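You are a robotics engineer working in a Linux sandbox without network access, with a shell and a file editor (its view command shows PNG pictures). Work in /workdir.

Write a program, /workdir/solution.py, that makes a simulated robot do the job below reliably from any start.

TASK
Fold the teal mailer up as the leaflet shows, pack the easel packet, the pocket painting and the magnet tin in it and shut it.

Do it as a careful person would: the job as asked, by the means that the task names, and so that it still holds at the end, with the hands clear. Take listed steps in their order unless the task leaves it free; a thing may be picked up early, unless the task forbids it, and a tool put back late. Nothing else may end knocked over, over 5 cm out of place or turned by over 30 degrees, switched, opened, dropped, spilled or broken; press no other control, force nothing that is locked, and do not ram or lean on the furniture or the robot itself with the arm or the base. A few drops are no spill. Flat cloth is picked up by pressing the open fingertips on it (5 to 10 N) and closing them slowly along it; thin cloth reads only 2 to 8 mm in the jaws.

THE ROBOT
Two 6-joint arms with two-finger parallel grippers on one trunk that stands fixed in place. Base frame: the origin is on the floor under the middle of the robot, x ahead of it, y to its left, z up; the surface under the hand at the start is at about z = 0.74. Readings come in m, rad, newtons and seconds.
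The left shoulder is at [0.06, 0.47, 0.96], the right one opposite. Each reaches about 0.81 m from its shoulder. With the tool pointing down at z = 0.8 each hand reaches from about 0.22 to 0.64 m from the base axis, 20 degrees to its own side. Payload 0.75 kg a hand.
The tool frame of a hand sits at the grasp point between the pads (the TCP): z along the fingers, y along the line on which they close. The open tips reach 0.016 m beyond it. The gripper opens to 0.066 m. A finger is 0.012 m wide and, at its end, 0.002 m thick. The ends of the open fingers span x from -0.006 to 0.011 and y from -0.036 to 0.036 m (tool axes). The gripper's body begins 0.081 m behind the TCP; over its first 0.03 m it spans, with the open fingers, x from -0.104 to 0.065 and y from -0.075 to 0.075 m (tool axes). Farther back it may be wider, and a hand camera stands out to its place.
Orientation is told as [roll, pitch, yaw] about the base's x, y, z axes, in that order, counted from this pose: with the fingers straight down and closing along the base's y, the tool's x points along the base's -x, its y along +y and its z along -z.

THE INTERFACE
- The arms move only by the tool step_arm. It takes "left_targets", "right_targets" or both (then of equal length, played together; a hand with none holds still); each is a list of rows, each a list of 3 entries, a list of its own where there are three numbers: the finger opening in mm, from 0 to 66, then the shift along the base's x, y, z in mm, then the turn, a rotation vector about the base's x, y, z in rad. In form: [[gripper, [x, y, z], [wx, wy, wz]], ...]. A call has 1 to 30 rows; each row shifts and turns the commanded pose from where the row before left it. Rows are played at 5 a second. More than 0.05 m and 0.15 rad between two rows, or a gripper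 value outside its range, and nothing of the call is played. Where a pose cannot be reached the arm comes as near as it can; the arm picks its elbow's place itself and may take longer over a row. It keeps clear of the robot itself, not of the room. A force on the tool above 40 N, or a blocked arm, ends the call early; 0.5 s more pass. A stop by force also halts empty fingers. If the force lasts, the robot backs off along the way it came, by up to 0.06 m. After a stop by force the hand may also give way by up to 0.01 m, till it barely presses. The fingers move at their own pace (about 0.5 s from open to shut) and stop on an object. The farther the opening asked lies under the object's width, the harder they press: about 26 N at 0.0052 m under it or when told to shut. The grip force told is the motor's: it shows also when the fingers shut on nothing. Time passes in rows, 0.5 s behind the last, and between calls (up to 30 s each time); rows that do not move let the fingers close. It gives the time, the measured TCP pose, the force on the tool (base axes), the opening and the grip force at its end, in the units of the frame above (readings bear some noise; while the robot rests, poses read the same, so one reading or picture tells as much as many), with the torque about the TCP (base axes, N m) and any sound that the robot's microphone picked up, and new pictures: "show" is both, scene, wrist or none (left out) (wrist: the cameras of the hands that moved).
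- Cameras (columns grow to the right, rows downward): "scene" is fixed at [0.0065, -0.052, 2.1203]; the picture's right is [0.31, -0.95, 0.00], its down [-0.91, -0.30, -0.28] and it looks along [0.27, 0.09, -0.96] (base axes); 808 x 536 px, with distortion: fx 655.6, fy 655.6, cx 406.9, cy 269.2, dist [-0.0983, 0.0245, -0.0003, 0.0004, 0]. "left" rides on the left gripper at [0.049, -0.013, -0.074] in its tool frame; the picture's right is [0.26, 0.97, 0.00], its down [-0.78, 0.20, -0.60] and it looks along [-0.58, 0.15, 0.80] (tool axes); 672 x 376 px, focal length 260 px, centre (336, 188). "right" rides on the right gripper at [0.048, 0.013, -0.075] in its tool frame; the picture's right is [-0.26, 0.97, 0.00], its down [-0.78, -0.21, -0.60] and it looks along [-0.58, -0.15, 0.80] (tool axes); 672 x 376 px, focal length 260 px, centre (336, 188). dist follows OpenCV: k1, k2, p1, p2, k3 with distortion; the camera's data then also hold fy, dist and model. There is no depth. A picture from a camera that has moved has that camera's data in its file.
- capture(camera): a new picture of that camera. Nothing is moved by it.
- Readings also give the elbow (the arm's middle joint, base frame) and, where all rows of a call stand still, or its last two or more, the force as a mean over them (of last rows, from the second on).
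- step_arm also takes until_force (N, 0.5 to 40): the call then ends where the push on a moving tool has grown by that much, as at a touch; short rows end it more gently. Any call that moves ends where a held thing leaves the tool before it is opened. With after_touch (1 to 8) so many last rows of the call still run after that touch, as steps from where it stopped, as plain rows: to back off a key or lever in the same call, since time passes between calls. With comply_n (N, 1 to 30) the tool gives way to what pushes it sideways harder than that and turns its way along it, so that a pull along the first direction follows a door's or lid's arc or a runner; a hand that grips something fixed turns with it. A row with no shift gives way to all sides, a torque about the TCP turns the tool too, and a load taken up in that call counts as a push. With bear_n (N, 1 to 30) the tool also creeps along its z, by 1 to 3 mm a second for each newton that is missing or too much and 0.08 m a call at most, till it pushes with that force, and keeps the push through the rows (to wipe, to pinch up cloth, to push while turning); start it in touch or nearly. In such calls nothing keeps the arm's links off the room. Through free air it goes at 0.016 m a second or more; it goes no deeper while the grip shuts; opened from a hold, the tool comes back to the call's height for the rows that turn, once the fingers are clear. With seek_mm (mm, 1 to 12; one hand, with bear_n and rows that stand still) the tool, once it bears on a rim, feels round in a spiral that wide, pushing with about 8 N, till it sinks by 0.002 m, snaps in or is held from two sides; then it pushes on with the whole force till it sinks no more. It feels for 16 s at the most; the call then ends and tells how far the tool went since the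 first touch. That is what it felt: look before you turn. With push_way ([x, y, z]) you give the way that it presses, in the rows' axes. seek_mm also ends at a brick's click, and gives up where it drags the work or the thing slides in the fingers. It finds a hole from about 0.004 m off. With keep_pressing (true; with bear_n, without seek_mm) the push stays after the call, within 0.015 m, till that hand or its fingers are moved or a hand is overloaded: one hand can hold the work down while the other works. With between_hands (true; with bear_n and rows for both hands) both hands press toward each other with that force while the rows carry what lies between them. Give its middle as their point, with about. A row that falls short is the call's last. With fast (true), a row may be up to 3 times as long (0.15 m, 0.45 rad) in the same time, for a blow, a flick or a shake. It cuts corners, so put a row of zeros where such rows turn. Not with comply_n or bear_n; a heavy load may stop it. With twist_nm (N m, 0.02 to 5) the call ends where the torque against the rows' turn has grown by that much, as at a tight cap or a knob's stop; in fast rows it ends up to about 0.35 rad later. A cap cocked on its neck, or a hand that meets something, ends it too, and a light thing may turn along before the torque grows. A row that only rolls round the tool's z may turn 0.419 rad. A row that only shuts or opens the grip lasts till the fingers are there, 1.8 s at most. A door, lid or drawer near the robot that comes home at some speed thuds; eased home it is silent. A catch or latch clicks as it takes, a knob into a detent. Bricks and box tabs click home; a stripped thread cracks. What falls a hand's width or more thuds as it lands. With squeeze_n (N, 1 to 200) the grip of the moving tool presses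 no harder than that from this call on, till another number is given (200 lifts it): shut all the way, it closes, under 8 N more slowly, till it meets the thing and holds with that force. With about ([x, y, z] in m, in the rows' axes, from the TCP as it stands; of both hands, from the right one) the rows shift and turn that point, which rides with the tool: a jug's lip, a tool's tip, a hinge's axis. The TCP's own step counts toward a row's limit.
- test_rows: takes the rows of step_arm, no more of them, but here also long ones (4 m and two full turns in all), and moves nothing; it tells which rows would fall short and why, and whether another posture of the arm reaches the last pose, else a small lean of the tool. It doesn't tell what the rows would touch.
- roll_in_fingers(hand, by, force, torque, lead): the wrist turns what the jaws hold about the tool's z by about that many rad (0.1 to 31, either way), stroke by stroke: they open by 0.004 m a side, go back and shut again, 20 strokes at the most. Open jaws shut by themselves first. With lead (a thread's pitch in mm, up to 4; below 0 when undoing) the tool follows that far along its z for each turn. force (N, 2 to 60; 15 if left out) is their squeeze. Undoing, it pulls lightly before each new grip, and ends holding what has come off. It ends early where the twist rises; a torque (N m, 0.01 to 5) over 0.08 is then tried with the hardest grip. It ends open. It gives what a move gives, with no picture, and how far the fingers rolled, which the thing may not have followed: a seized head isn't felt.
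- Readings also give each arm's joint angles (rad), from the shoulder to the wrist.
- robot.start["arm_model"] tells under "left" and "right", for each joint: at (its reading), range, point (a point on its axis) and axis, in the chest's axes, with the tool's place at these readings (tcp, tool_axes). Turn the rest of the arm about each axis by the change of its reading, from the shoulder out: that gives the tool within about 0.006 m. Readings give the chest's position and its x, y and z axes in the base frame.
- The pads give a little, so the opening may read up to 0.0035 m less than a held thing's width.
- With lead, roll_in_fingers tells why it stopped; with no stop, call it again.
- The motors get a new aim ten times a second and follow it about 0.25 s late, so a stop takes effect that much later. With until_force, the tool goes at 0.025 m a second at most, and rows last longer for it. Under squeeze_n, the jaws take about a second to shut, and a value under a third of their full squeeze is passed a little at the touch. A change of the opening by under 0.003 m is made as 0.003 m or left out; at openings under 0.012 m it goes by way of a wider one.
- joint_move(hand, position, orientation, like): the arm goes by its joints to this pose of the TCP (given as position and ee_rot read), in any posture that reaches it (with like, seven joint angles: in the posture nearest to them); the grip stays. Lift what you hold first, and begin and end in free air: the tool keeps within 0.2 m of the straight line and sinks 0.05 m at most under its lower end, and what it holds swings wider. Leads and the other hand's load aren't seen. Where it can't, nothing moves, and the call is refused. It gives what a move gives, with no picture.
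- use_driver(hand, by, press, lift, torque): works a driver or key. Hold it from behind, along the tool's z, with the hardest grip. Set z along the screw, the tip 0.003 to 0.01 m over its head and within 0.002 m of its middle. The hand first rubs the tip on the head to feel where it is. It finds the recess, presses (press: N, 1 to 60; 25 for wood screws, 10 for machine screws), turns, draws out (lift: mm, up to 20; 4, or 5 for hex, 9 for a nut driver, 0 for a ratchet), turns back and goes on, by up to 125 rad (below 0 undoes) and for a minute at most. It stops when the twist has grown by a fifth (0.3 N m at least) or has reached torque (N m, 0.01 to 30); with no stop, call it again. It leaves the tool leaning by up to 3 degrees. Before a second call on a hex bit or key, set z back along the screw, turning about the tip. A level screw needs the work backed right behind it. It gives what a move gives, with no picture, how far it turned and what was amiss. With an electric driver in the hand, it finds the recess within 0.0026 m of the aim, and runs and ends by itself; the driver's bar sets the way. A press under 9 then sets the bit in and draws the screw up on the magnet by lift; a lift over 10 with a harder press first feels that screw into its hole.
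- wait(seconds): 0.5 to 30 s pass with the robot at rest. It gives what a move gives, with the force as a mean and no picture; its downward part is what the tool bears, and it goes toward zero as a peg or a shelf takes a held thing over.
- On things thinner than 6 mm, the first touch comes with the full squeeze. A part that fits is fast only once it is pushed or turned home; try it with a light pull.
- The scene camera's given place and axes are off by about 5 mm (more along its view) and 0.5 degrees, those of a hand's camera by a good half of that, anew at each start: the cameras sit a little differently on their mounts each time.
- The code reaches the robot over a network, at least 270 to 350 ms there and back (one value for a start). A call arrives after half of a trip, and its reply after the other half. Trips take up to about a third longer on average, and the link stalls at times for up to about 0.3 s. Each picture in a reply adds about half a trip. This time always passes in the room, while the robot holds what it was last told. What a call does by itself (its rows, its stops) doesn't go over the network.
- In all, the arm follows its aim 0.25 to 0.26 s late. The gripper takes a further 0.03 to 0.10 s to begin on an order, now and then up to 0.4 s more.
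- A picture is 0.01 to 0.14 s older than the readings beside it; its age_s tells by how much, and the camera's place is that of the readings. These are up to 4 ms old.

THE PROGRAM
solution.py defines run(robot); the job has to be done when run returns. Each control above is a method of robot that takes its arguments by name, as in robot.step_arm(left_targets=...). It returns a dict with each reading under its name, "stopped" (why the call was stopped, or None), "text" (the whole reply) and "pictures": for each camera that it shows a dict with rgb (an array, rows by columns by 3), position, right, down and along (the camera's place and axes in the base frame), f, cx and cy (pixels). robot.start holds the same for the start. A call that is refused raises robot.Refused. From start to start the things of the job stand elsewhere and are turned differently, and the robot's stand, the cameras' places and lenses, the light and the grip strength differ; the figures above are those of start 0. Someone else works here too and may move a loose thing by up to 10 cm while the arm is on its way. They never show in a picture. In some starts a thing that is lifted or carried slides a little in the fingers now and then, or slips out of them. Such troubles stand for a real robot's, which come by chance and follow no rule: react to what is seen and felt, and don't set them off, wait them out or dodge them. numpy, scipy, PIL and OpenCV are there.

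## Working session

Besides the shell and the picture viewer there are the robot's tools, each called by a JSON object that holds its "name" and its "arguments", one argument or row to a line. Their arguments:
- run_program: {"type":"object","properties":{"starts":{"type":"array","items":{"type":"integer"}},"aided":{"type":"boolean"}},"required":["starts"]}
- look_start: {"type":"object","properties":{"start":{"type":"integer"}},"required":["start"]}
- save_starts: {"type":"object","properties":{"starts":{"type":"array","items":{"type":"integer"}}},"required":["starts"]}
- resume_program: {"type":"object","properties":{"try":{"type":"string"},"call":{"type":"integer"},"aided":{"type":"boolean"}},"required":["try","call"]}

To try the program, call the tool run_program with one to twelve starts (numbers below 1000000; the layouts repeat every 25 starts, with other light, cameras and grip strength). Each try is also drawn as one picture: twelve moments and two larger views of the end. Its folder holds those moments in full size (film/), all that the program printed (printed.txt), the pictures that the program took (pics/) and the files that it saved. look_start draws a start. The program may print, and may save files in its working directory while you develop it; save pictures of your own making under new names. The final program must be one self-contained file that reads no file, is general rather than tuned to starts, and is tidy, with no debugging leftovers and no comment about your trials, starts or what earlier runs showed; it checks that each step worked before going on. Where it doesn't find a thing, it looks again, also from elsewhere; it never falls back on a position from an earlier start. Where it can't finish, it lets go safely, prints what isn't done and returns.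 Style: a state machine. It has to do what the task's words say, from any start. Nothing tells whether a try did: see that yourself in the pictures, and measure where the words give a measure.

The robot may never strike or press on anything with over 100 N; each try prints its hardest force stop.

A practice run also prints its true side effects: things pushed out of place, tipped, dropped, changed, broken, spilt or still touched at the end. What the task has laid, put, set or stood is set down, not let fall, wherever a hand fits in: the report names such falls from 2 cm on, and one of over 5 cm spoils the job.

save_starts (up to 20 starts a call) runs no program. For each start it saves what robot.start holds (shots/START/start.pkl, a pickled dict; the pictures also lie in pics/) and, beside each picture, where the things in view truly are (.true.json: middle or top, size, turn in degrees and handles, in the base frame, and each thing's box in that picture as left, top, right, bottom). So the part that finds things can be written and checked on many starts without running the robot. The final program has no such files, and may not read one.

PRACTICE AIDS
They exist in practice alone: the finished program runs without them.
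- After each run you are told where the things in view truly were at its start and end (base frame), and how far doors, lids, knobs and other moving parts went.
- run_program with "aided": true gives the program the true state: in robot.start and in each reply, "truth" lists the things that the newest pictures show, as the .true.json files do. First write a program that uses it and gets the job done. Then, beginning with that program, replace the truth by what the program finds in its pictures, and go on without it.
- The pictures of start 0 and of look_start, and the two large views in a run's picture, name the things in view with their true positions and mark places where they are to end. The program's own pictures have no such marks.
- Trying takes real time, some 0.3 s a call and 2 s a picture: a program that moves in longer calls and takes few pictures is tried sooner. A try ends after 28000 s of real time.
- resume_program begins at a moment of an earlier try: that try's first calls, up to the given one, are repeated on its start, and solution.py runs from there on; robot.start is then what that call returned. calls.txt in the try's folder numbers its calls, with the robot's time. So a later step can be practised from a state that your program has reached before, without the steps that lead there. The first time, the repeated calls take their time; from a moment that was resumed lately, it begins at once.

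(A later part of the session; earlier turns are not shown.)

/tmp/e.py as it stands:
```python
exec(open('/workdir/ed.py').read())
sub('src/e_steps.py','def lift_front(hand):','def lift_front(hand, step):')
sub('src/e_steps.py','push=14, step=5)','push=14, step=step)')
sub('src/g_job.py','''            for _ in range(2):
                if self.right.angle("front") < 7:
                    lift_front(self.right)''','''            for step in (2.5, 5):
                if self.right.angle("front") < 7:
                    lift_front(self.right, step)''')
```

```bash
cd /workdir && ls runs | tail -30 && grep -E "Trouble|UNDONE|CRASH" runs/073_*/printed.txt | cut -c1-220; wc -l src/*.py; cat g.sh s.sh
```

```text
066_start54
067_start54
068_start54
069_start42
069_start46
069_start57
069_start63
069_start64
069_start65
069_start66
069_start68
069_start69
069_start70
069_start73
069_start74
070_start57
071_start57
072_start57
073_start75
073_start76
073_start77
073_start78
073_start79
073_start80
073_start81
073_start83
073_start84
073_start85
073_start86
073_start97
runs/073_start75/printed.txt:Trouble in the step 'pack the pocket painting, the magnet tin and the easel packet': the magnet tin has moved.
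runs/073_start75/printed.txt:UNDONE []
runs/073_start76/printed.txt:UNDONE []
runs/073_start77/printed.txt:Trouble in the step 'raise the front wall': the front wall did not lift.
runs/073_start77/printed.txt:UNDONE []
runs/073_start78/printed.txt:UNDONE []
runs/073_start79/printed.txt:Trouble in the step 'make room for the work': the magnet tin has moved.
runs/073_start79/printed.txt:Trouble in the step 'raise the front wall': the front wall did not lift.
runs/073_start79/printed.txt:Trouble in the step 'pack the pocket painting, the magnet tin and the easel packet': a move ended early: stopped in row 4 (left hand): the held thing left the tool; the commanded pose is now 
runs/073_start79/printed.txt:Trouble in the step 'pack the pocket painting, the magnet tin and the easel packet': a move ended early: stopped in row 7 (left hand): the held thing left the tool; the commanded pose is now 
runs/073_start79/printed.txt:UNDONE []
runs/073_start80/printed.txt:Trouble in the step 'pack the pocket painting, the magnet tin and the easel packet': the easel packet has moved.
runs/073_start80/printed.txt:UNDONE []
runs/073_start81/printed.txt:UNDONE []
runs/073_start83/printed.txt:Trouble in the step 'fold the lid's wings and tuck flap': a wing does not stay in.
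runs/073_start83/printed.txt:Trouble in the step 'shut the lid': a move ended early: stopped in row 6 (right hand): the held thing left the tool; the commanded pose is now the measured one.
runs/073_start83/printed.txt:UNDONE []
runs/073_start84/printed.txt:Trouble in the step 'pack the pocket painting, the magnet tin and the easel packet': a move ended early: stopped in row 11 (left hand): the held thing left the tool; the commanded pose is now
runs/073_start84/printed.txt:Trouble in the step 'shut the lid': a move ended early: stopped in row 5 (right hand): the held thing left the tool; the commanded pose is now the measured one.
runs/073_start84/printed.txt:UNDONE []
runs/073_start85/printed.txt:UNDONE []
runs/073_start86/printed.txt:Trouble in the step 'shut the lid': a move ended early: stopped in row 6 (right hand): the held thing left the tool; the commanded pose is now the measured one.
runs/073_start86/printed.txt:Trouble in the step 'shut the lid': a pose is out of the right arm's reach.
runs/073_start86/printed.txt:Trouble in the step 'shut the lid': a pose is out of the right arm's reach.
runs/073_start86/printed.txt:Trouble in the step 'shut the lid': a pose is out of the right arm's reach.
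runs/073_start86/printed.txt:Trouble in the step 'shut the lid': a pose is out of the right arm's reach.
runs/073_start86/printed.txt:Trouble in the step 'shut the lid': a pose is out of the right arm's reach.
runs/073_start86/printed.txt:UNDONE ['shut the lid']
runs/073_start97/printed.txt:Trouble in the step 'raise the front wall': the front wall did not lift.
runs/073_start97/printed.txt:Trouble in the step 'pack the pocket painting, the magnet tin and the easel packet': the easel packet has moved.
runs/073_start97/printed.txt:UNDONE []
  302 src/a_core.py
   68 src/b_mailer.py
  347 src/c_vision.py
  133 src/c_wares.py
  229 src/d_hand.py
  244 src/e_steps.py
  101 src/f_lid.py
  179 src/f_pack.py
  364 src/g_job.py
 1967 total
#!/bin/bash
# g.sh run from to [width]
awk -v a=$2 -v b=$3 '/^[0-9]+ /{n=$1} n>=a&&n<=b' runs/$1/printed.txt | grep -v '^ *\.\?$\|checkpoint' | sed 's/  */ /g; s/ | / /' | awk '{m=""; for(i=1;i<=NF;i++) if($i~/^M\(/){ if($i==last) $i=""; else last=$i}; print}' | cut -c1-${4:-150}
#!/bin/bash
# s.sh N : short summary of the last N runs
for d in $(ls -d runs/* | tail -$1); do echo "== $d $(grep -h '^cal' $d/printed.txt | tr '\n' ' ')"; awk '/^[0-9]+ /{n=$1} /^Trouble|^UNDONE|^CRASH|Error|could not|^Not done|^The mailer/{print n, $0}' $d/printed.txt | sed 's/Trouble in the step//' | cut -c1-${2:-130}; done
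```

```bash
cd /workdir && cat src/g_job.py src/f_lid.py
```

```text
# --------------------------------------------------------------------- job

PARK = Way((330, -300, 960), tool(45, 5), OPEN, TCP)
OVERVIEW = Way((-60, -175, 200), tool(55, 15), OPEN)
SURVEY = [((300, -150, 900), tool(-10, 15)), ((370, -140, 850), tool(20, 45)), ((320, -220, 855), tool(75, 0, -10)),
          ((420, -90, 870), tool(95, 25, 15)), ((480, -230, 915), tool(125, 20)), ((400, -130, 885), tool(175, 25, -10))]
LOOKOUTS = [(280, -300, 975, 0), (430, -300, 975, 0), (350, -430, 940, -30), (500, -380, 940, 0), (400, -260, 950, 40),
            (330, -300, 950, 170), (260, -200, 950, 60)]
FAR, NEAR = frame(origin=(405, 0, BOARD_Z)), frame(origin=(360, -10, BOARD_Z))
TRIES = 6


class Job:
    """The states of the job. Each does what is still missing of its step, or raises Trouble."""

    def __init__(self, robot):
        self.rig, self.mailer = Rig(robot), Mailer()
        self.left, self.right = (Hand(self.rig, self.mailer, side) for side in (LEFT, RIGHT))
        self.board, self.places, self.packed, self.troubles = None, {}, 0, 0

    # ---- helpers

    def hand_for(self, pose):
        return self.left if (inverse(self.mailer.pose) @ pose)[1, 3] > 0 else self.right

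    def nearer_hand(self):
        return self.left if self.mailer.pose[1, 3] > 0 else self.right

    def middle(self):
        """The place between the arms to which the blank can go while it is flat."""
        return frame(origin=(min(self.board[0, 3] - 58, 345), 0, BOARD_Z))

    def others(self, thing):
        return np.concatenate([np.zeros((0, 2))] + [outline_of(other, self.places[other.name])
                                                    for other in THINGS[self.packed:] if other is not thing])

    def bring(self, goal, hand, within=14.0):
        """Slide the mailer to a pose, by a back ear or by a finished side wall."""
        for _ in range(2):
            if offset(goal, self.mailer.pose) < within:
                return
            self.rig.move({-hand.side: [placed(moved(READY, (0, -70, 0)), -hand.side, goal)]})
            if self.mailer.locked:
                hold_wall(hand, TO_SIDE, 0)
                hand.drag(TO_SIDE[-1]._replace(gap=0), goal)
                leave_wall(hand, TO_SIDE)
            else:
                slide_by_ear(hand, goal)
                hand.withdraw()
        check(offset(goal, self.mailer.pose) < within + 12, "the mailer did not slide to its place")

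    def space(self):
        """Where things are not in the way of the mailer and of the fingers at work on it."""
        poses, outline, shapes = [self.mailer.pose, NEAR], box((-75, 85), (-180, 180)), []
        if "back" not in self.mailer.locked:
            poses, outline = [self.mailer.pose, FAR, NEAR], BLANK[BLANK[:, 0] < 110]
            shapes += [(pose, box((-35, 35), (-278, 278))) for pose in (FAR, NEAR)]
        if self.right.angle("back") < 15:
            poses, outline = [self.mailer.pose, self.middle(), FAR, NEAR], BLANK
            shapes += [(pose, box((60, 110), (-185, 185))) for pose in poses[:2]]
        shapes += [(a + (b - a) * part, outline) for a, b in zip(poses, poses[1:]) for part in np.linspace(0, 1, 20)]
        return Space(self.rig.arms.values(), shapes)

    def find_things(self):
        """Look over the board from one place after another till all things that are still to pack are seen well."""
        things = THINGS[self.packed:]
        self.places, best = {}, {thing.name: thing.sure for thing in things}
        for x, y, z, yaw in np.roll(LOOKOUTS, -self.troubles, axis=0):
            sought = [thing for thing in things if best[thing.name] < thing.sure + 0.04]
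            if not sought:
                break
            ways = {}
            for hand in (self.left, self.right):
                place, straight = hand.local(frame(origin=(x, 0.6 * self.board[1, 3] - hand.side * y, z)))
                ways[hand.side] = [placed(way, hand.side, self.mailer.pose) for way in hand.via(Way(place, tool(yaw + straight), OPEN))]
            self.rig.move(ways, 45, "wrist")
            for hand in (self.left, self.right):
                for thing in sought:
                    score, pose = find_thing(thing, hand.view(), frame(origin=(460, 280 * hand.side, BOARD_Z + THICK)), 290)
                    if score > best[thing.name]:
                        best[thing.name], self.places[thing.name] = score, pose
        check(len(self.places) == len(things), "not all things are to be seen")

    # ---- states

    def survey(self):
        """find the flat mailer"""
        views, fits, pose = [], {}, None
        for side in NAME:
            way = placed(PARK, side)
            self.rig.jump(side, frame(way.turn, way.place))
        for hand in (self.left, self.right):
            for place, turn in SURVEY:
                shift = np.zeros(3) if pose is None else (pose[:3, 3] - [335, 0, BOARD_Z]) * 0.4
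                self.rig.move({hand.side: [placed(Way(place, turn, OPEN, TCP), hand.side, frame(origin=shift))]}, 45, "wrist")
                view = hand.view()
                views.append(view)
                guess = search_blank(view)
                fit = None if guess is None else fit_blank(view, guess)
                if fit:
                    pose, fits[view] = guess, fit
            self.rig.move({hand.side: [placed(PARK, hand.side)]}, 45)
        for needed in (1, 2, 4):
            check(all(sum(view.arm is arm for view in fits) >= needed for arm in self.rig.arms.values()),
                  "the flat mailer is not to be seen")
            pose, miss = calibrate(fits, pose)
            if len(fits) == len(views):
                break
            fits = {view: fit for view, fit in ((view, fit_blank(view, pose)) for view in views) if fit}
        check(miss < 12, "the views of the flat mailer do not agree")
        self.mailer.pose, self.board = pose, pose @ frame(origin=(80, 0, 0))

    def clear_space(self):
        """make room for the work"""
        for _ in range(len(THINGS) + 2):
            self.find_things()
            space = self.space()
            blocking = [thing for thing in THINGS[self.packed:] if space.distance(outline_of(thing, self.places[thing.name])) < 8]
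            if not blocking:
                return
            thing = max(blocking, key=lambda thing: abs(self.places[thing.name][1, 3]))
            pose = self.places[thing.name]
            hand, others = self.hand_for(pose), self.others(thing)
            set_aside(hand, thing, pose, free_spot(thing, pose, hand.side, space, self.board, others), others)
        raise Trouble("things are still in the way")

    def stand_back_ear(self, hand):
        if hand.angle("back_ear") > 85:
            return
        holder = hand.other
        holder.look(READY)
        hold_in_line(holder)
        if hand.angle("back_ear") < 9:
            lift_back_ear(hand)
        if holder.angle("back_ear") > 30:
            holder.rise(75)
            holder.hold(-12, -50, tool(90, 35), 50, 16)
        hand.look(BY_EAR)
        for last in (155, 163, 168):
            if hand.angle("back_ear") < 87:
                fold_back_ear(hand, last)
        holder.withdraw()
        check(hand.angle("back_ear") > 80, "a back ear does not stand")

    def fold_back_ears(self):
        """fold the back ears"""
        first = max((self.nearer_hand(), self.nearer_hand().other), key=lambda hand: hand.angle("back_ear") > 30)
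        self.stand_back_ear(first)
        self.bring(self.middle(), first, 18)
        self.stand_back_ear(first.other)

    def raise_back_wall(self):
        """raise the back wall"""
        for _ in range(3):
            if self.right.angle("back") < 40:
                flat = self.right.angle("back") < 15
                self.bring(self.middle() if flat else NEAR, self.right, 40)
                self.left.look(READY)
                self.left.hold(-31 if flat else -41, -55, tool(-90, 20), 0, 16)
                raise_back(self.right)
                self.left.withdraw()
        check(self.right.angle("back") > 33, "the back wall does not stay up")

    def raise_front_wall(self):
        """raise the front wall"""
        self.bring(FAR, self.right)
        if self.right.angle("front") < 33:
            self.left.look(READY)
            self.left.hold(6, -29, tool(-90, 15), OPEN, 22)
            for step in (2.5, 5):
                if self.right.angle("front") < 7:
                    lift_front(self.right, step)
            check(self.right.angle("front") > 6, "the front wall did not lift")
            raise_front(self.right)
            self.left.let_up()
        self.left.hold(34, -30, tool(-90, 15), 16, 16)
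        for last in (148, 154):
            if self.right.angle("front") < 81:
                crease_front(self.right, last)
        self.left.withdraw()
        check(self.right.angle("front") > 74, "the front wall does not stand")

    def fold_front_ears(self):
        """fold the front ears"""
        self.bring(FAR, self.right, 25)
        for hand in (self.left, self.right):
            if hand.angle("front_ear") < 87:
                hand.other.hold(-4, -25, tool(-90, 14), 60, 18)
                hand.look(READY, front=(hand.angle("front"), 4))
                for last in (168, 173):
                    if hand.angle("front_ear") < 87:
                        fold_front_ear(hand, last)
                hand.other.withdraw()
                check(hand.angle("front_ear") > 84, "a front ear does not stay in")

    def raise_right_wall(self):
        """raise the right side wall"""
        self.bring(NEAR, self.left)
        if self.right.angle("outer") < 26:
            self.left.hold(-4, -25, tool(-90, 14), 60, 18)
            self.start_side(self.right)
            self.left.withdraw()

    def start_side(self, hand):
        if hand.angle("inner") < 8:
            lift_side(hand)
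        if hand.angle("outer") < 26:
            raise_side(hand)

    def finish_side(self, hand):
        self.rig.clicks = 0
        roll_side(hand)
        set_tabs(hand)
        press_ridge(hand)

    def lock_right_wall(self):
        """roll the right side wall in"""
        self.bring(NEAR, self.left, 20)
        grip = hold_back(self.left)
        try:
            self.right.look(READY, back=(self.right.angle("back"), 4))
            right_front(self.right)
            if self.right.angle("back_ear") < 87:
                right_back_ear(self.right)
            self.finish_side(self.right)
        except Trouble:
            self.right.back_off()
            lower_back(self.left, grip)
            raise

    def lock_left_wall(self):
        """raise the left side wall and roll it in"""
        held = self.left.arm.gap_aimed == 0
        if not held:
            self.bring(NEAR, self.right, 25)
        hold_wall(self.right, TO_SIDE)
        if held:
            self.left.unpinch()
        self.left.look(BESIDE, back=(86, 4), back_ear=(self.left.angle("back_ear"), 8))
        if self.left.angle("back_ear") < 87:
            right_back_ear(self.left)
        self.start_side(self.left)
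        self.finish_side(self.left)
        self.mailer.lock(["front", "back"])
        self.left.go(BESIDE)
        leave_wall(self.right, TO_SIDE)

    def pack_things(self):
        """pack the pocket painting, the magnet tin and the easel packet"""
        self.bring(NEAR, self.right, 25)
        if self.troubles and self.packed < len(THINGS):
            self.right.go(*self.right.via(Way((-50, -190, 120), tool(-90, 0, -17), OPEN)), Way((-35, -60, 110)))
            self.packed += find_inside(self.right, THINGS[self.packed], CARD + THICK * self.packed) is not None
            leave_inside(self.right)
        self.clear_space()
        for thing in THINGS[self.packed:]:
            pose = self.places[thing.name]
            hand = self.hand_for(pose)
            hand.other.go(*hand.other.via(BESIDE))
            pack(hand, thing, pose, CARD + THICK * self.packed, self.others(thing))
            self.packed += 1
            hand.look(BESIDE)

    def fold_lid_parts(self):
        """fold the lid's wings and tuck flap"""
        self.bring(NEAR, self.right, 30)
        for hand in (self.left, self.right):
            flap = hand is self.right and hand.angle("flap") < 40
            if flap or hand.angle("wing") < 82:
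                hand.go(BESIDE, FLANK)
                hold_wall(hand.other, TO_FRONT, 10)
                if flap:
                    fold_flap(hand)
                for last in (155, 163):
                    if hand.angle("wing") < 82:
                        fold_wing(hand, last)
                leave_wall(hand.other, TO_FRONT)
                hand.go(BESIDE)
                check(hand.angle("wing") > 78, "a wing does not stay in")

    def shut_lid(self):
        """shut the lid"""
        if self.right.angle("lid") < 70:
            if self.right.angle("lid") > 25:
                reopen_lid(self.right)
            self.bring(NEAR, self.right, 35)
            tuck_flap(self.right)
        press_lid(self.right)
        check(self.right.angle("lid") > 85, "the lid does not stay shut")
        self.look_over(["flap"])
        check(self.right.angle("flap") > 76, "the tuck flap is not inside")

    # ---- after trouble

    def let_go(self):
        """Set down what the hands carry, let go of the card and draw the hands clear of it."""
        for hand in sorted((self.left, self.right), key=lambda hand: -hand.arm.load[2]):
            try:
                hand.back_off()
            except Trouble as trouble:
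                print(f"The {hand.arm.name} hand could not draw back: {trouble}.")

    def look_over(self, creases):
        self.rig.move({hand.side: [placed(way, hand.side, self.mailer.pose) for way in hand.via(OVERVIEW)]
                       for hand in (self.left, self.right)}, show="wrist")
        self.mailer.update([self.left.view(), self.right.view()],
                           {crease: (self.mailer.angles[crease], 25) for crease in creases if crease not in self.mailer.locked})

    def recover(self, creases):
        """See anew how everything lies."""
        if self.mailer.pose is not None:
            self.let_go()
            self.look_over(creases)
            if "back" not in self.mailer.locked:
                self.clear_space()


def both(*parts):
    return [f"{side} {part}" for part in parts for side in NAME.values()]


# Each state, with the creases that it moves.
STATES = [
    (Job.survey, []),
    (Job.clear_space, []),
    (Job.fold_back_ears, both("back ear")),
    (Job.raise_back_wall, ["back", *both("back ear")]),
    (Job.raise_front_wall, ["front", *both("front ear")]),
    (Job.fold_front_ears, ["front", *both("front ear")]),
    (Job.clear_space, []),
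    (Job.raise_right_wall, ["right outer", "right inner"]),
    (Job.lock_right_wall, ["back", "front", "right outer", "right top", "right inner", *both("back ear")]),
    (Job.lock_left_wall, ["left outer", "left top", "left inner", "left back ear"]),
    (Job.pack_things, ["lid"]),
    (Job.fold_lid_parts, ["lid", *both("wing")]),
    (Job.shut_lid, ["lid"]),
]


def work(job, state=0):
    """Go through the states; one that meets trouble is entered again after a fresh look."""
    while state < len(STATES):
        step, creases = STATES[state]
        try:
            if job.troubles:
                job.recover(creases)
            step(job)
            state, job.troubles = state + 1, 0
        except Trouble as trouble:
            print(f"Trouble in the step '{step.__doc__}': {trouble}.")
            job.troubles += 1
            if job.troubles == TRIES:
                break
    return [step.__doc__ for step, _ in STATES[state:]]


def run(robot):
    job = Job(robot)
    undone = work(job)
    if undone and job.mailer.pose is not None:
        job.let_go()
    print("Not done: " + "; ".join(undone) + "." if undone else "The mailer is folded, packed and shut.")


# --------------------------------------------------------------------- lid

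FLANK = Way((-10, -175, 135), rz(-10) @ tool(0, 62), OPEN)
LEVEL = Way((-38, -170, 80), rz(-10) @ tool(80, 62), OPEN)
TO_BACK = [Way(place, rz(yaw) @ tool(66, 58), 0) for place, yaw in (((80, -170, 70), 10), ((78, -48, 28), 18), ((52, -48, 28), 27))]


def fold_wing(hand, last=155):
    def way(angle):
        turn = rz(np.interp(angle, [30, 150], [24, -12])) @ tool(0, 62)
        return Way(hand.on("wing", (152, -110, -5), wing=angle), turn, 0)

    hand.look(FLANK, lid=(hand.angle("lid"), 5))
    first = hand.angle("wing") - 20
    hand.go(moved(way(first), (10, -55, 20)), way(first))
    hand.go(*map(way, span(first, last)), speed=7)
    hand.pause(4)
    hand.go(*map(way, span(last, 60, 18)))
    hand.look(FLANK, lid=(hand.angle("lid"), 8), wing=(80, 35))


def bend_by_flap(hand, held, rest):
    """Pinch the tuck flap from the side, hold lid and flap at one pair of angles and let them go at another."""
    def way(lid, flap, gap=0.0, away=0.0):
        turn = ry(90 - hand.angle("back") - lid - flap) @ tool(-90, 85)
        return Way(hand.on("flap", (269, -55, CARD / 2), lid=lid, flap=flap) - away * turn[:, 2], turn, gap)

    first = (hand.angle("lid"), hand.angle("flap"))
    hand.look(way(*first, 50, 90), lid=(first[0], 5), flap=(first[1], 8))
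    first = (hand.angle("lid"), hand.angle("flap"))
    hand.go(way(*first, 50), speed=15)
    hand.go(way(*first))
    check(0.7 < hand.arm.gap < 6, "the tuck flap is not in the jaws")
    hand.go(*[way(*pair) for pair in np.linspace(first, held, 8)], speed=7)
    hand.pause(3)
    hand.go(*[way(*pair) for pair in np.linspace(held, rest, 7)])
    hand.go(way(*rest, 30))
    hand.look(way(*rest, 30, 50), FLANK, lid=(rest[0], 8), flap=(rest[1], 15))


def fold_flap(hand):
    bend_by_flap(hand, (hand.angle("lid"), 108), (hand.angle("lid"), 60))
    check(hand.angle("flap") > 40, "the tuck flap does not stay bent")


def reopen_lid(hand):
    """Bend a half shut lid upright again, while the other hand presses on a side wall."""
    ridge = Way((-25, -84, 72), tool(0, 45), 0)
    path = [BESIDE, moved(ridge, (0, -30, 35)), moved(ridge, (0, -2, 8))]
    hand.other.look(BESIDE)
    hand.other.go(*path)
    hand.other.go(ridge, ridge._replace(force=-7 * UP), ridge._replace(force=-14 * UP), speed=4)
    hand.go(BESIDE, FLANK)
    bend_by_flap(hand, (-10, 66), (8, 54))
    hand.go(BESIDE)
    hand.other.go(ridge, *path[::-1], speed=15)
    check(hand.angle("lid") < 25, "the lid does not stay open")


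def tuck_flap(hand):
    """With one finger on the flap and the other over the lid, lower the lid and lead the flap behind the front wall."""
    def on_flap(lid, flap=117):
        return Way(hand.on("flap", (265, 5, 0), lid=lid, flap=flap), tool(-82, 5, -25), 54, (3, -27, 16))

    def on_lid(lid):
        gap = np.interp(lid, [68, 80], [54, OPEN])
        return Way(hand.on("lid", (171, 12, 0), lid=lid), tool(-82, 5, np.interp(lid, [68, 90], [-8, 10])), gap, (3, gap / 2, 16))

    hand.other.go(FLANK, *TO_BACK[:-1])
    hand.other.go(TO_BACK[-1], speed=4)
    hand.look(Way((-40, -90, 225), tool(-45, 10, -20), OPEN), lid=(hand.angle("lid"), 5), flap=(hand.angle("flap"), 5))
    first = (hand.angle("lid"), hand.angle("flap"))
    hand.go(moved(on_flap(*first), (-10, 0, 30)), on_flap(*first), speed=20)
    hand.go(*[on_flap(*pair) for pair in np.linspace(first, (47, 115), 14)], *map(on_flap, span(51, 62, 4)), speed=6)
    hand.go(*[on_flap(62)._replace(turn=tool(-82, 5, lean)) for lean in span(-22, -8, 3)])
    hand.go(*map(on_lid, span(70, 80, 3)), speed=3)
    hand.go(*map(on_lid, span(80, 90, 3)), on_lid(90)._replace(force=-8 * UP), speed=3)
    hand.other.go(*TO_BACK[-2::-1], FLANK, BESIDE)
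    hand.rise(150)
    look_at_lid(hand)
    check(hand.angle("lid") > 70, "the tuck flap did not go in")


def press_lid(hand):
    way = Way((-40, -5, 71), tool(0, 0, -8), OPEN)
    hand.go(moved(way, (0, 0, 50)))
    hand.go(way, way._replace(force=-8 * UP), way._replace(force=-16 * UP), speed=5)
    hand.pause(4)
    hand.go(way, moved(way, (0, 0, 50)), speed=6)
    look_at_lid(hand)


def look_at_lid(hand):
    """Seen level from the side, a lid that is not down stands out over the walls."""
    hand.mailer.angles["flap"] = 89
    hand.look(BESIDE, FLANK, LEVEL, lid=(90, 18))
    if hand.angle("lid") < 70:
        hand.mailer.angles["flap"] = 56
    hand.go(FLANK, BESIDE)
```

```bash
cd /workdir && cat src/a_core.py src/d_hand.py
```

```text
"""Fold the teal mailer, pack three things into it and shut it.

Lengths are in mm, crease and tool angles in degrees, joint angles in rad.
The mailer's frame has its origin on the board under the middle of the floor
panel, x towards the lid, y to the left and z up.
"""
import re
from collections import namedtuple
from contextlib import suppress

import cv2
import numpy as np
from scipy.optimize import least_squares, minimize
from scipy.spatial.transform import Rotation

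LEFT, RIGHT = 1, -1
NAME = {LEFT: "left", RIGHT: "right"}


class Trouble(Exception):
    """A step did not work out."""


class Slip(Trouble):
    """What the jaws held has left them."""


def check(condition, complaint):
    if not condition:
        raise Trouble(complaint)


# ---------------------------------------------------------------- geometry

def skew(v):
    return np.array([[0.0, -v[2], v[1]], [v[2], 0.0, -v[0]], [-v[1], v[0], 0.0]])


def spin(vector):
    """The rotation matrix of a rotation vector."""
    return cv2.Rodrigues(np.asarray(vector, float))[0]


def spin_of(matrix):
    """The rotation vector of a rotation matrix."""
    return Rotation.from_matrix(matrix).as_rotvec()


def rx(angle):
    return spin([np.radians(angle), 0, 0])


def ry(angle):
    return spin([0, np.radians(angle), 0])


def rz(angle):
    return spin([0, 0, np.radians(angle)])


def sin(angle):
    return np.sin(np.radians(angle))


def cos(angle):
    return np.cos(np.radians(angle))


def unit(v):
    return v / (np.linalg.norm(v, axis=-1, keepdims=True) + 1e-12)


def frame(rotation=np.eye(3), origin=(0, 0, 0)):
    pose = np.eye(4)
    pose[:3, :3], pose[:3, 3] = rotation, origin
    return pose


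def inverse(pose):
    return frame(pose[:3, :3].T, -pose[:3, :3].T @ pose[:3, 3])


def carry(pose, points):
    return np.asarray(points, float) @ pose[:3, :3].T + pose[:3, 3]


def nudge(six):
    """A small motion: three shifts in mm and a rotation vector in degrees."""
    return frame(spin(np.radians(six[3:])), six[:3])


def nudge_of(pose):
    return np.r_[pose[:3, 3], np.degrees(spin_of(pose[:3, :3]))]


def yaw_of(pose):
    return np.degrees(np.arctan2(pose[1, 0], pose[0, 0]))


DOWN = np.diag([-1.0, 1.0, -1.0])


def tool(yaw=0.0, out=0.0, back=0.0):
    """The right tool pointing down, turned by yaw, then leaning out and away from the robot."""
    return ry(back) @ rx(out) @ rz(yaw) @ DOWN


# -------------------------------------------------------------------- arms

TIP = (3.0, 0.0, 16.0)
OPEN = 66.0

# A place for the tool's point `at`, the tool's turn, the finger gap and the force to exert.
Way = namedtuple("Way", "place turn gap at force", defaults=(None, None, TIP, (0, 0, 0)))


class Arm:
    """Kinematics of one arm, with its calibration and the state of its command."""

    JOINTS = [0, 1, 3, 4, 5, 6]
    PLAY = np.radians([0.2, 0.78, 0.6, 0.24, 0.2, 0.38])
    SAG = np.radians([0.0, 0.15, 0.17, 1.3, 0.4, 0.0])
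    STIFFNESS = np.array([66.0, 300.0, 250.0, 40.0, 75.0, 14.0])

    def __init__(self, side, start):
        self.side, self.name = side, NAME[side]
        model = start["arm_model"][self.name]
        chest = np.array(start["chest position"]) * 1000
        self.axes = unit(np.array(model["axis"])[self.JOINTS])
        self.points = np.array(model["point"])[self.JOINTS] * 1000 + chest
        self.zero = np.array(model["at"])[self.JOINTS]
        self.range = np.array(model["range"])[self.JOINTS]
        self.end = frame(spin(spin_of(np.array(model["tool_axes"]).T)), np.array(model["tcp"]) * 1000 + chest)
        self.errors = np.zeros(18)
        self.read(start)
        self.rest_at(self.q)
        self.gap_aimed = OPEN

    def rest_at(self, q):
        self.aimed, self.command = q, self.chain(q - self.sag(q))[0]
        self.slack, self.load = np.zeros(6), np.zeros(3)

    def read(self, reply):
        turn = Rotation.from_euler("xyz", reply[self.name + "_ee_rot"]).as_matrix() @ DOWN
        self.reading = frame(turn, np.array(reply[self.name + "_position"]) * 1000)
        self.q = self.solve(self.reading, np.array(reply[self.name + "_joint angles"])[self.JOINTS])[0]
        self.gap = reply[self.name + "_finger_gap"] * 1000
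        self.force = np.array(reply[self.name + "_force"])

    def chain(self, q):
        """The tool's pose as the motors tell it, and a point and the axis of each joint."""
        turn, shift, points, axes = np.eye(3), np.zeros(3), [], []
        for point, axis, angle in zip(self.points, self.axes, q - self.zero):
            points.append(turn @ point + shift)
            axes.append(turn @ axis)
            turn = turn @ spin(axis * angle)
            shift = points[-1] - turn @ point
        return frame(turn, shift) @ self.end, np.array(points), np.array(axes)

    def solve(self, pose, q):
        """The joint angles near q for a pose, and by how much they miss it."""
        for _ in range(25):
            now, points, axes = self.chain(q)
            miss = np.r_[pose[:3, 3] - now[:3, 3], 200 * spin_of(pose[:3, :3] @ now[:3, :3].T)]
            if np.linalg.norm(miss) < 0.02:
                break
            jac = np.r_[np.cross(axes, now[:3, 3] - points).T, 200 * axes.T]
            step = np.linalg.solve(jac.T @ jac + 9 * np.eye(6), jac.T @ miss)
            q = q + step * min(1.0, 0.4 / (abs(step).max() + 1e-9))
        return q, np.linalg.norm(miss)

    def sag(self, q):
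        """How far the links' weight pulls each joint off its command."""
        pose, p, axes = self.chain(q)
        masses = [(1, 0.79, 0.3 * p[1] + 0.7 * p[2]), (2, 0.32, (p[2] + p[3]) / 2), (3, 0.41, (p[3] + p[4]) / 2),
                  (4, 0.115, (p[4] + p[5]) / 2), (5, 0.59, carry(pose, (-24, 0, -91)))]
        torque = np.zeros(6)
        for last, mass, centre in masses:
            lever = (centre - p[:last + 1]) * mass * 0.00981
            torque[:last + 1] += axes[:last + 1, 1] * lever[:, 0] - axes[:last + 1, 0] * lever[:, 1]
        return torque * self.SAG

    def stand(self, errors):
        foot = frame(origin=self.points[1])
        return foot @ nudge(errors[6:12]) @ inverse(foot)

    def true_pose(self, q=None, errors=None):
        errors = self.errors if errors is None else errors
        return self.stand(errors) @ self.chain((self.q if q is None else q) + np.radians(errors[:6]))[0]

    def joints_for(self, pose, q):
        """The joint angles near q for a pose; at the end of the wrist's range the tool rolls a little less."""
        q, miss = self.solve(inverse(self.stand(self.errors)) @ pose, q + np.radians(self.errors[:6]))
        q = q - np.radians(self.errors[:6])
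        q[5] += np.clip(np.clip(q[5], *self.range[5] * 0.975) - q[5], -0.2, 0.2)
        if miss > 0.5 or q[2] < 0.42 or (q < self.range[:, 0] + 0.03).any() or (q > self.range[:, 1] - 0.03).any():
            raise Trouble(f"a pose is out of the {self.name} arm's reach")
        return q

    def posture(self, pose):
        """The joint angles for a pose with the tool roughly down, or None."""
        reach = pose[:3, 3] - self.points[1]
        heading = np.arctan2(reach[1], reach[0])
        roll = (heading - np.arctan2(-pose[1, 0], -pose[0, 0]) + np.pi) % (2 * np.pi) - np.pi
        try:
            return self.joints_for(pose, np.array([-self.side * heading, 0.3, 1.5, 0.0, 1.3, -self.side * roll]))
        except Trouble:
            return None

    def course(self, ways, speed):
        """Cut ways into steps: (joint angles, finger gap, force, the point that exerts it)."""
        steps, q, gap, load = [], self.aimed, self.gap_aimed, self.load
        pose = self.true_pose(q)
        for way in ways:
            at, turn = np.array(way.at, float), pose[:3, :3]
            begin = carry(pose, at)
            shift = np.zeros(3) if way.place is None else way.place - begin
            swing = np.zeros(3) if way.turn is None else spin_of(way.turn @ turn.T)
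            gap = gap if way.gap is None else way.gap
            count = int(max(np.linalg.norm(shift) / speed, np.linalg.norm(swing) / 0.115)) + 1
            for part in np.arange(1, count + 1) / count:
                now = spin(swing * part) @ turn
                pose = frame(now, begin + shift * part - now @ at)
                q = self.joints_for(pose, q)
                steps.append((q, gap, load + (way.force - load) * part, at))
            load = np.array(way.force, float)
        return steps

    def row(self, q, gap, load, at):
        """The row for one step, led ahead of the joints' friction, sag and give."""
        self.slack = np.clip(self.slack + (q - self.aimed) / 0.001, -1, 1)
        pose, points, axes = self.chain(q)
        give = np.cross(axes, carry(pose, at) - points) @ load / 1000 / self.STIFFNESS
        command = self.chain(q - self.sag(q) + self.slack * self.PLAY + give)[0]
        shift = command[:3, 3] - self.command[:3, 3]
        swing = spin_of(command[:3, :3] @ self.command[:3, :3].T)
        shift *= min(1.0, 49.5 / (np.linalg.norm(shift) + 1e-9))
        swing *= min(1.0, 0.149 / (np.linalg.norm(swing) + 1e-9))
        self.command = frame(spin(swing) @ self.command[:3, :3], self.command[:3, 3] + shift)
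        self.aimed, self.gap_aimed, self.load = q, gap, load
        return [float(gap), shift.tolist(), swing.tolist()]


class Rig:
    """Both arms, moved along ways that are given in the base frame."""

    def __init__(self, robot):
        self.robot, self.reply, self.clicks = robot, robot.start, 0
        self.arms = {side: Arm(side, robot.start) for side in NAME}

    def call(self, control, **arguments):
        try:
            self.reply = getattr(self.robot, control)(**arguments)
        except self.robot.Refused as refusal:
            raise Trouble(f"{control} was refused: {refusal}")
        for arm in self.arms.values():
            arm.read(self.reply)
        self.clicks += sum(line.count("click") for line in self.reply["text"].splitlines() if line.startswith("heard"))
        return self.reply

    def jump(self, side, pose):
        """Go to a pose by the joints; after this the commanded pose is known exactly."""
        arm = self.arms[side]
        q = arm.course([Way(pose[:3, 3], pose[:3, :3], at=(0, 0, 0))], 40)[-1][0]
        command = arm.chain(q - arm.sag(q))[0]
        self.call("joint_move", hand=arm.name, position=(command[:3, 3] / 1000).tolist(),
                  orientation=Rotation.from_matrix(command[:3, :3] @ DOWN).as_euler("xyz").tolist(),
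                  like=np.insert(q, 2, 0.0).tolist())
        arm.rest_at(q)

    def regain(self, moving):
        """A stop resets the commands of both arms: set them anew, and let a hand that holds the card press on."""
        holds = {}
        for side, arm in self.arms.items():
            if side not in moving and arm.load.any():
                aimed = arm.true_pose(arm.aimed)
                holds[side] = [Way(carry(aimed, TIP), aimed[:3, :3], force=arm.load * [0, 0, share]) for share in (0.5, 1)]
            arm.rest_at(arm.q)
            with suppress(Trouble):
                self.jump(side, arm.true_pose())
        if holds:
            self.move(holds)

    def move(self, ways, speed=32.0, show="none", **options):
        """Play the ways of one hand or of both, given as {side: [Way, ...]}."""
        courses = {self.arms[side]: self.arms[side].course(ways[side], speed) for side in ways}
        length = max(map(len, courses.values()))
        for first in range(0, length, 30):
            rows, before = {arm.name + "_targets": [] for arm in courses}, []
            for i in range(first, min(first + 30, length)):
                before.append({arm: (arm.command, arm.aimed, arm.load) for arm in courses})
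                for arm, steps in courses.items():
                    rows[arm.name + "_targets"].append(arm.row(*steps[min(i, len(steps) - 1)]))
            reply = self.call("step_arm", show=show if first + 30 >= length else "none", **rows, **options)
            if reply["stopped"]:
                self.regain(ways)
                raise (Slip if "left the tool" in reply["stopped"] else Trouble)(f"a move ended early: {reply['stopped']}")
            short = re.search(r"out of reach.*?row (\d+)", reply["text"])
            if short:
                for arm, state in before[int(short[1]) - 1].items():
                    arm.command, arm.aimed, arm.load = state
                raise Trouble("a move fell short")


# ------------------------------------------------------------------- hands

MIRROR = np.diag([1.0, -1.0, 1.0])
TCP = (0.0, 0.0, 0.0)
UP = np.array([0.0, 0.0, 1.0])
READY = Way((-65, -155, 135), tool(50, 18, 0), OPEN)
BESIDE = Way((-45, -180, 140), tool(62, 18, -10), OPEN)
BODY = np.concatenate([np.stack(np.meshgrid(*[np.linspace(a, b, (b - a) // 14 + 2) for a, b in box]), -1).reshape(-1, 3) for box in (
    ((-15, 15), (-48, 48), (-30, -10)), ((-28, 28), (-58, 58), (-72, -30)), ((-28, 28), (-75, 75), (-98, -72)),
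    ((-115, -60), (-24, 24), (-138, -92)), ((40, 65), (-31, 31), (-95, -70)))])


def placed(way, side, pose=np.eye(4)):
    """A way that is written for the right hand in some frame, for either hand in the base frame."""
    mirror = MIRROR if side == LEFT else np.eye(3)
    turn = pose[:3, :3] @ mirror
    return Way(None if way.place is None else turn @ way.place + pose[:3, 3],
               None if way.turn is None else turn @ way.turn @ mirror, way.gap, mirror @ way.at, turn @ way.force)


def moved(way, shift):
    return way._replace(place=np.add(way.place, shift))


def offset(pose, other):
    """How far two poses lie apart, in mm; a degree counts as 2.5 mm."""
    return np.linalg.norm(nudge_of(inverse(pose) @ other) * np.repeat([1, 2.5], 3))


def span(first, last, step=9.0):
    return np.linspace(first, last, int(abs(last - first) / step) + 2)


class Mailer:
    """What is known of the mailer: its pose, its crease angles and which of them can no longer move."""

    def __init__(self):
        self.pose = None
        self.angles = dict.fromkeys(CREASES, 0.0)
        self.locked = set()

    def lock(self, creases):
        self.locked.update(creases)
        self.angles.update(dict.fromkeys(creases, 89.7))

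    def update(self, views, guesses):
        """Fit the state to views and tell how far the mailer has moved; guesses hold (angle, doubt) for some creases."""
        def misfit(state):
            return np.mean([sight.misfit(stacked(*state)) for sight in sights])

        sights, before = [Sight(view) for view in views], self.pose
        expected = {**self.angles, **{crease: angle for crease, (angle, _) in guesses.items()}}
        doubts = {"pose": 4.0, **dict.fromkeys(CREASES, 2.0), **dict.fromkeys(self.locked, 0.01),
                  **{crease: doubt for crease, (_, doubt) in guesses.items()}}
        state = track(sights, before, expected, doubts)
        if misfit(state) > 0.22:
            doubts.update(dict.fromkeys(guesses, 30.0))
            trials = [track(sights, pose, angles, doubts) for angles in (expected, self.angles)
                      for pose in (before, search_mailer(sights, before, angles))]
            state = max(trials + [state], key=lambda trial: sum(sight.score(stacked(*trial)) for sight in sights))
            check(misfit(state) < (0.5 if offset(before, state[0]) < 8 else 0.35), "the mailer does not look as expected")
        self.pose, self.angles = state
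        return offset(before, self.pose)


class Hand:
    """One hand at work on the mailer. All ways are written for the right hand; the left one mirrors them."""

    def __init__(self, rig, mailer, side):
        self.rig, self.mailer, self.side, self.arm = rig, mailer, side, rig.arms[side]

    @property
    def other(self):
        return Hand(self.rig, self.mailer, -self.side)

    def part(self, name):
        return name if name in PANELS else f"{NAME[self.side]} {name.replace('_', ' ')}"

    def angle(self, name):
        return self.mailer.angles[self.part(name)]

    def on(self, name, point, **changed):
        """Where a point of the flat blank lies on its panel, with some crease angles changed."""
        angles = {**self.mailer.angles, **{self.part(key): angle for key, angle in changed.items()}}
        flip = np.array([1, -self.side, 1])
        return carry(panel_poses(np.eye(4), angles)[self.part(name)], flip * point) * flip

    def where(self, at=TIP):
        flip = np.array([1, -self.side, 1])
        return carry(inverse(self.mailer.pose) @ self.arm.true_pose(), flip * at) * flip

    def turn(self, q=None):
        flip = np.diag([1, -self.side, 1])
        return flip @ (inverse(self.mailer.pose) @ self.arm.true_pose(q))[:3, :3] @ flip

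    def squeeze(self, *ways):
        """Shut the jaws along ways; card that gives way in them must not count as lost."""
        try:
            self.go(*ways, speed=1.5)
        except Slip:
            self.go(ways[-1])

    def local(self, pose):
        """The place and the yaw of a pose in the base frame, as the right hand would see them in the mailer's frame."""
        pose = inverse(self.mailer.pose) @ pose
        return pose[:3, 3] * [1, -self.side, 1], -self.side * yaw_of(pose)

    def go(self, *ways, **options):
        self.rig.move({self.side: [placed(way, self.side, self.mailer.pose) for way in ways]}, **options)

    def posture(self, way):
        way = placed(way, self.side, self.mailer.pose)
        return self.arm.posture(frame(way.turn, way.place - way.turn @ way.at))

    def via(self, way):
        """Ways that lead to a way through the middle of the wrist's range where the tool has far to turn."""
        q = self.posture(way)
        if q is None or abs(q[5] - self.arm.q[5]) < 2.0:
            return [way]
        return [Way((self.where(way.at) + way.place) / 2, self.turn((q + self.arm.q) / 2), way.gap, way.at), way]

    def ease(self, way):
        """How far the arm keeps from its limits at a way, in rad; below zero where it cannot get there."""
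        q = self.posture(way)
        return -1.0 if q is None else min(q[2] - 0.45, q[4] - 0.25, 3.0 - abs(q[5]))

    def room(self, way):
        """How far the hand's body keeps from the mailer at a way."""
        way = placed(way, self.side)
        return min(panel_distance(carry(inverse(pose), (BODY - way.at) @ way.turn.T + way.place), PANELS[name])
                   for name, pose in panel_poses(np.eye(4), self.mailer.angles).items())

    def pause(self, seconds):
        self.rig.call("wait", seconds=seconds)

    def view(self):
        """What the hand's camera sees. An arm that is far off its aim there, in free air, is first set right."""
        aimed = self.arm.true_pose(self.arm.aimed)
        if offset(aimed, self.arm.true_pose()) > 11 and not self.arm.load.any():
            self.rig.jump(self.side, aimed)
        if self.arm.name not in self.rig.reply["pictures"]:
            self.go(Way(None, force=self.arm.load), show="wrist")
        return View(self.rig.reply["pictures"][self.arm.name], self.arm)

    def look(self, *ways, **guesses):
        """Go along ways and update the mailer's state from there; guesses hold (angle, doubt) for creases that moved."""
        self.go(*ways, show="wrist")
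        shift = self.mailer.update([self.view()], {self.part(name): guess for name, guess in guesses.items()})
        check(shift < 35, "the mailer has moved")

    def hold(self, x, y, turn, gap, force=15.0):
        """Press the card onto the board with both fingertips."""
        way = Way((x, y, CARD), turn, gap)
        self.go(*self.via(moved(way, max(20, self.where()[2] - 30) * UP)), moved(way, 20 * UP))
        self.go(way, way._replace(force=-force / 2 * UP), way._replace(force=-force * UP), speed=8)
        check(self.where()[2] < 12, "the fingers did not get down to the card")

    def let_up(self):
        """End a hold. The fingers close in before they rise, since they would lift the mailer by a wall."""
        self.go(Way(None))
        self.go(Way(self.where() + 6 * UP), Way(None, gap=20), Way(None), speed=3)

    def drag(self, way, goal):
        """Slide the mailer, which the jaws grip at a way, to a pose."""
        try:
            self.rig.move({self.side: [placed(way, self.side, goal)]}, speed=8)
        finally:
            grip = placed(way, self.side)
            pose = self.arm.true_pose() @ inverse(frame(grip.turn, grip.place - grip.turn @ grip.at))
            self.mailer.pose = frame(rz(yaw_of(pose)), (*pose[:2, 3], BOARD_Z))

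    def rise(self, height=110.0):
        x, y, z = self.where()
        self.go(Way((x, y, max(z, height))), speed=20)

    def unpinch(self, gap=30.0):
        self.go(Way(None))
        self.go(Way(None, gap=gap))
        self.go(Way(self.where() - 50 * self.turn()[:, 2]), speed=15)

    def back_off(self):
        """Leave whatever the hand is at: a carried thing is lowered first, and the fingers go out along their length."""
        carrying = self.arm.gap_aimed == 0 and self.arm.gap > 25
        if carrying:
            with suppress(Trouble):
                self.go(Way((*self.where()[:2], 3)), speed=5, until_force=10)
        gap = min(OPEN, self.arm.gap + 25) if self.arm.gap > self.arm.gap_aimed + 0.7 else None
        self.go(Way(None))
        self.go(Way(None, gap=gap), squeeze_n=200)
        if abs(self.where()[1]) < 140 or self.where()[2] < 85:
            self.go(Way(self.where() - 60 * self.turn()[:, 2]), speed=15)
        self.rise(125)

    def withdraw(self):
        if self.arm.load.any():
            self.let_up()
        self.rise()
        self.look(READY)

    def lift_edge(self, name, edge, turn, last, push=9.0, step=2.5):
        """Raise a flat panel a little by pressing one fingertip against its edge, while the other hand leans against that."""
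        def braced(ways, shares, speed):
            bracing = [Way(None, force=hold - 0.6 * share * thrust) for share in shares]
            self.rig.move({side: [placed(way, self.side, self.mailer.pose) for way in course]
                           for side, course in ((self.side, ways), (-self.side, bracing))}, speed)

        edge, axis = np.array([*edge, 1.0]), np.array([*PANELS[name if name in PANELS else "right " + name.replace("_", " ")].axis, 0])
        inward, corner, hold = np.cross(axis, UP), (3, -15, 16), self.other.arm.load
        way = Way(self.on(name, edge, **{name: 0}), turn, 30, corner)
        to_hold = MIRROR @ self.other.where() - way.place
        thrust = push * (inward + 0.55 * axis * (to_hold @ axis) / (to_hold @ inward))
        self.go(moved(way, 30 * UP - 8 * inward), moved(way, 15 * UP - 8 * inward))
        self.go(moved(way, -8 * inward), moved(way, -8 * inward)._replace(force=-3 * UP), speed=6)
        check(self.where(corner)[2] < 8, "the finger did not get down to the board")
        shares = (0.2, 0.6, 1.0)
        braced([way._replace(force=share * thrust - 3 * UP) for share in shares] + [way._replace(force=thrust)], shares, 3)
        shift = inward * np.clip((self.where(corner) - way.place) @ inward, -3, 3)
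        arc = []
        for angle in (0, 2, 4, 6, *span(8, last, step)):
            tilt = spin(axis * np.radians(np.interp(angle, [10, last], [0, last - 30])))
            arc.append(Way(self.on(name, edge, **{name: angle}) + shift, tilt @ turn, 30, corner,
                           spin(axis * np.radians(angle)) @ thrust))
        for way in arc[:4]:
            self.go(way)
        self.go(*arc[4:], speed=2.4 * step)
        self.pause(1.5)
        braced([Way(arc[-1].place - 22 * inward, turn, 30, corner)], (0.6, 0.3, 0.0), 8)
```

```bash
cd /workdir && for r in 073_start86 073_start83 073_start84; do awk '/^[0-9]+ /{n=$1} /^Trouble|checkpoint/{print n, $0}' runs/$r/printed.txt | tail -8 | cut -c1-150; done; cat e.py | head -80
```

```text
436 == checkpoint s12 call 436
446 Trouble in the step 'shut the lid': a move ended early: stopped in row 6 (right hand): the held thing left the tool; the commanded pose is now the
457 Trouble in the step 'shut the lid': a pose is out of the right arm's reach.
466 Trouble in the step 'shut the lid': a pose is out of the right arm's reach.
475 Trouble in the step 'shut the lid': a pose is out of the right arm's reach.
484 Trouble in the step 'shut the lid': a pose is out of the right arm's reach.
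493 Trouble in the step 'shut the lid': a pose is out of the right arm's reach.
493 == checkpoint end call 493
232 == checkpoint s8 call 232
259 == checkpoint s9 call 259
312 == checkpoint s10 call 312
373 == checkpoint s11 call 373
423 Trouble in the step 'fold the lid's wings and tuck flap': a wing does not stay in.
430 == checkpoint s12 call 430
439 Trouble in the step 'shut the lid': a move ended early: stopped in row 6 (right hand): the held thing left the tool; the commanded pose is now the
486 == checkpoint end call 486
228 == checkpoint s8 call 228
255 == checkpoint s9 call 255
308 == checkpoint s10 call 308
339 Trouble in the step 'pack the pocket painting, the magnet tin and the easel packet': a move ended early: stopped in row 11 (left hand): the held t
398 == checkpoint s11 call 398
442 == checkpoint s12 call 442
452 Trouble in the step 'shut the lid': a move ended early: stopped in row 5 (right hand): the held thing left the tool; the commanded pose is now the
483 == checkpoint end call 483
def experiment(job,L,R):
    print('UNDONE',work(job,0))
```

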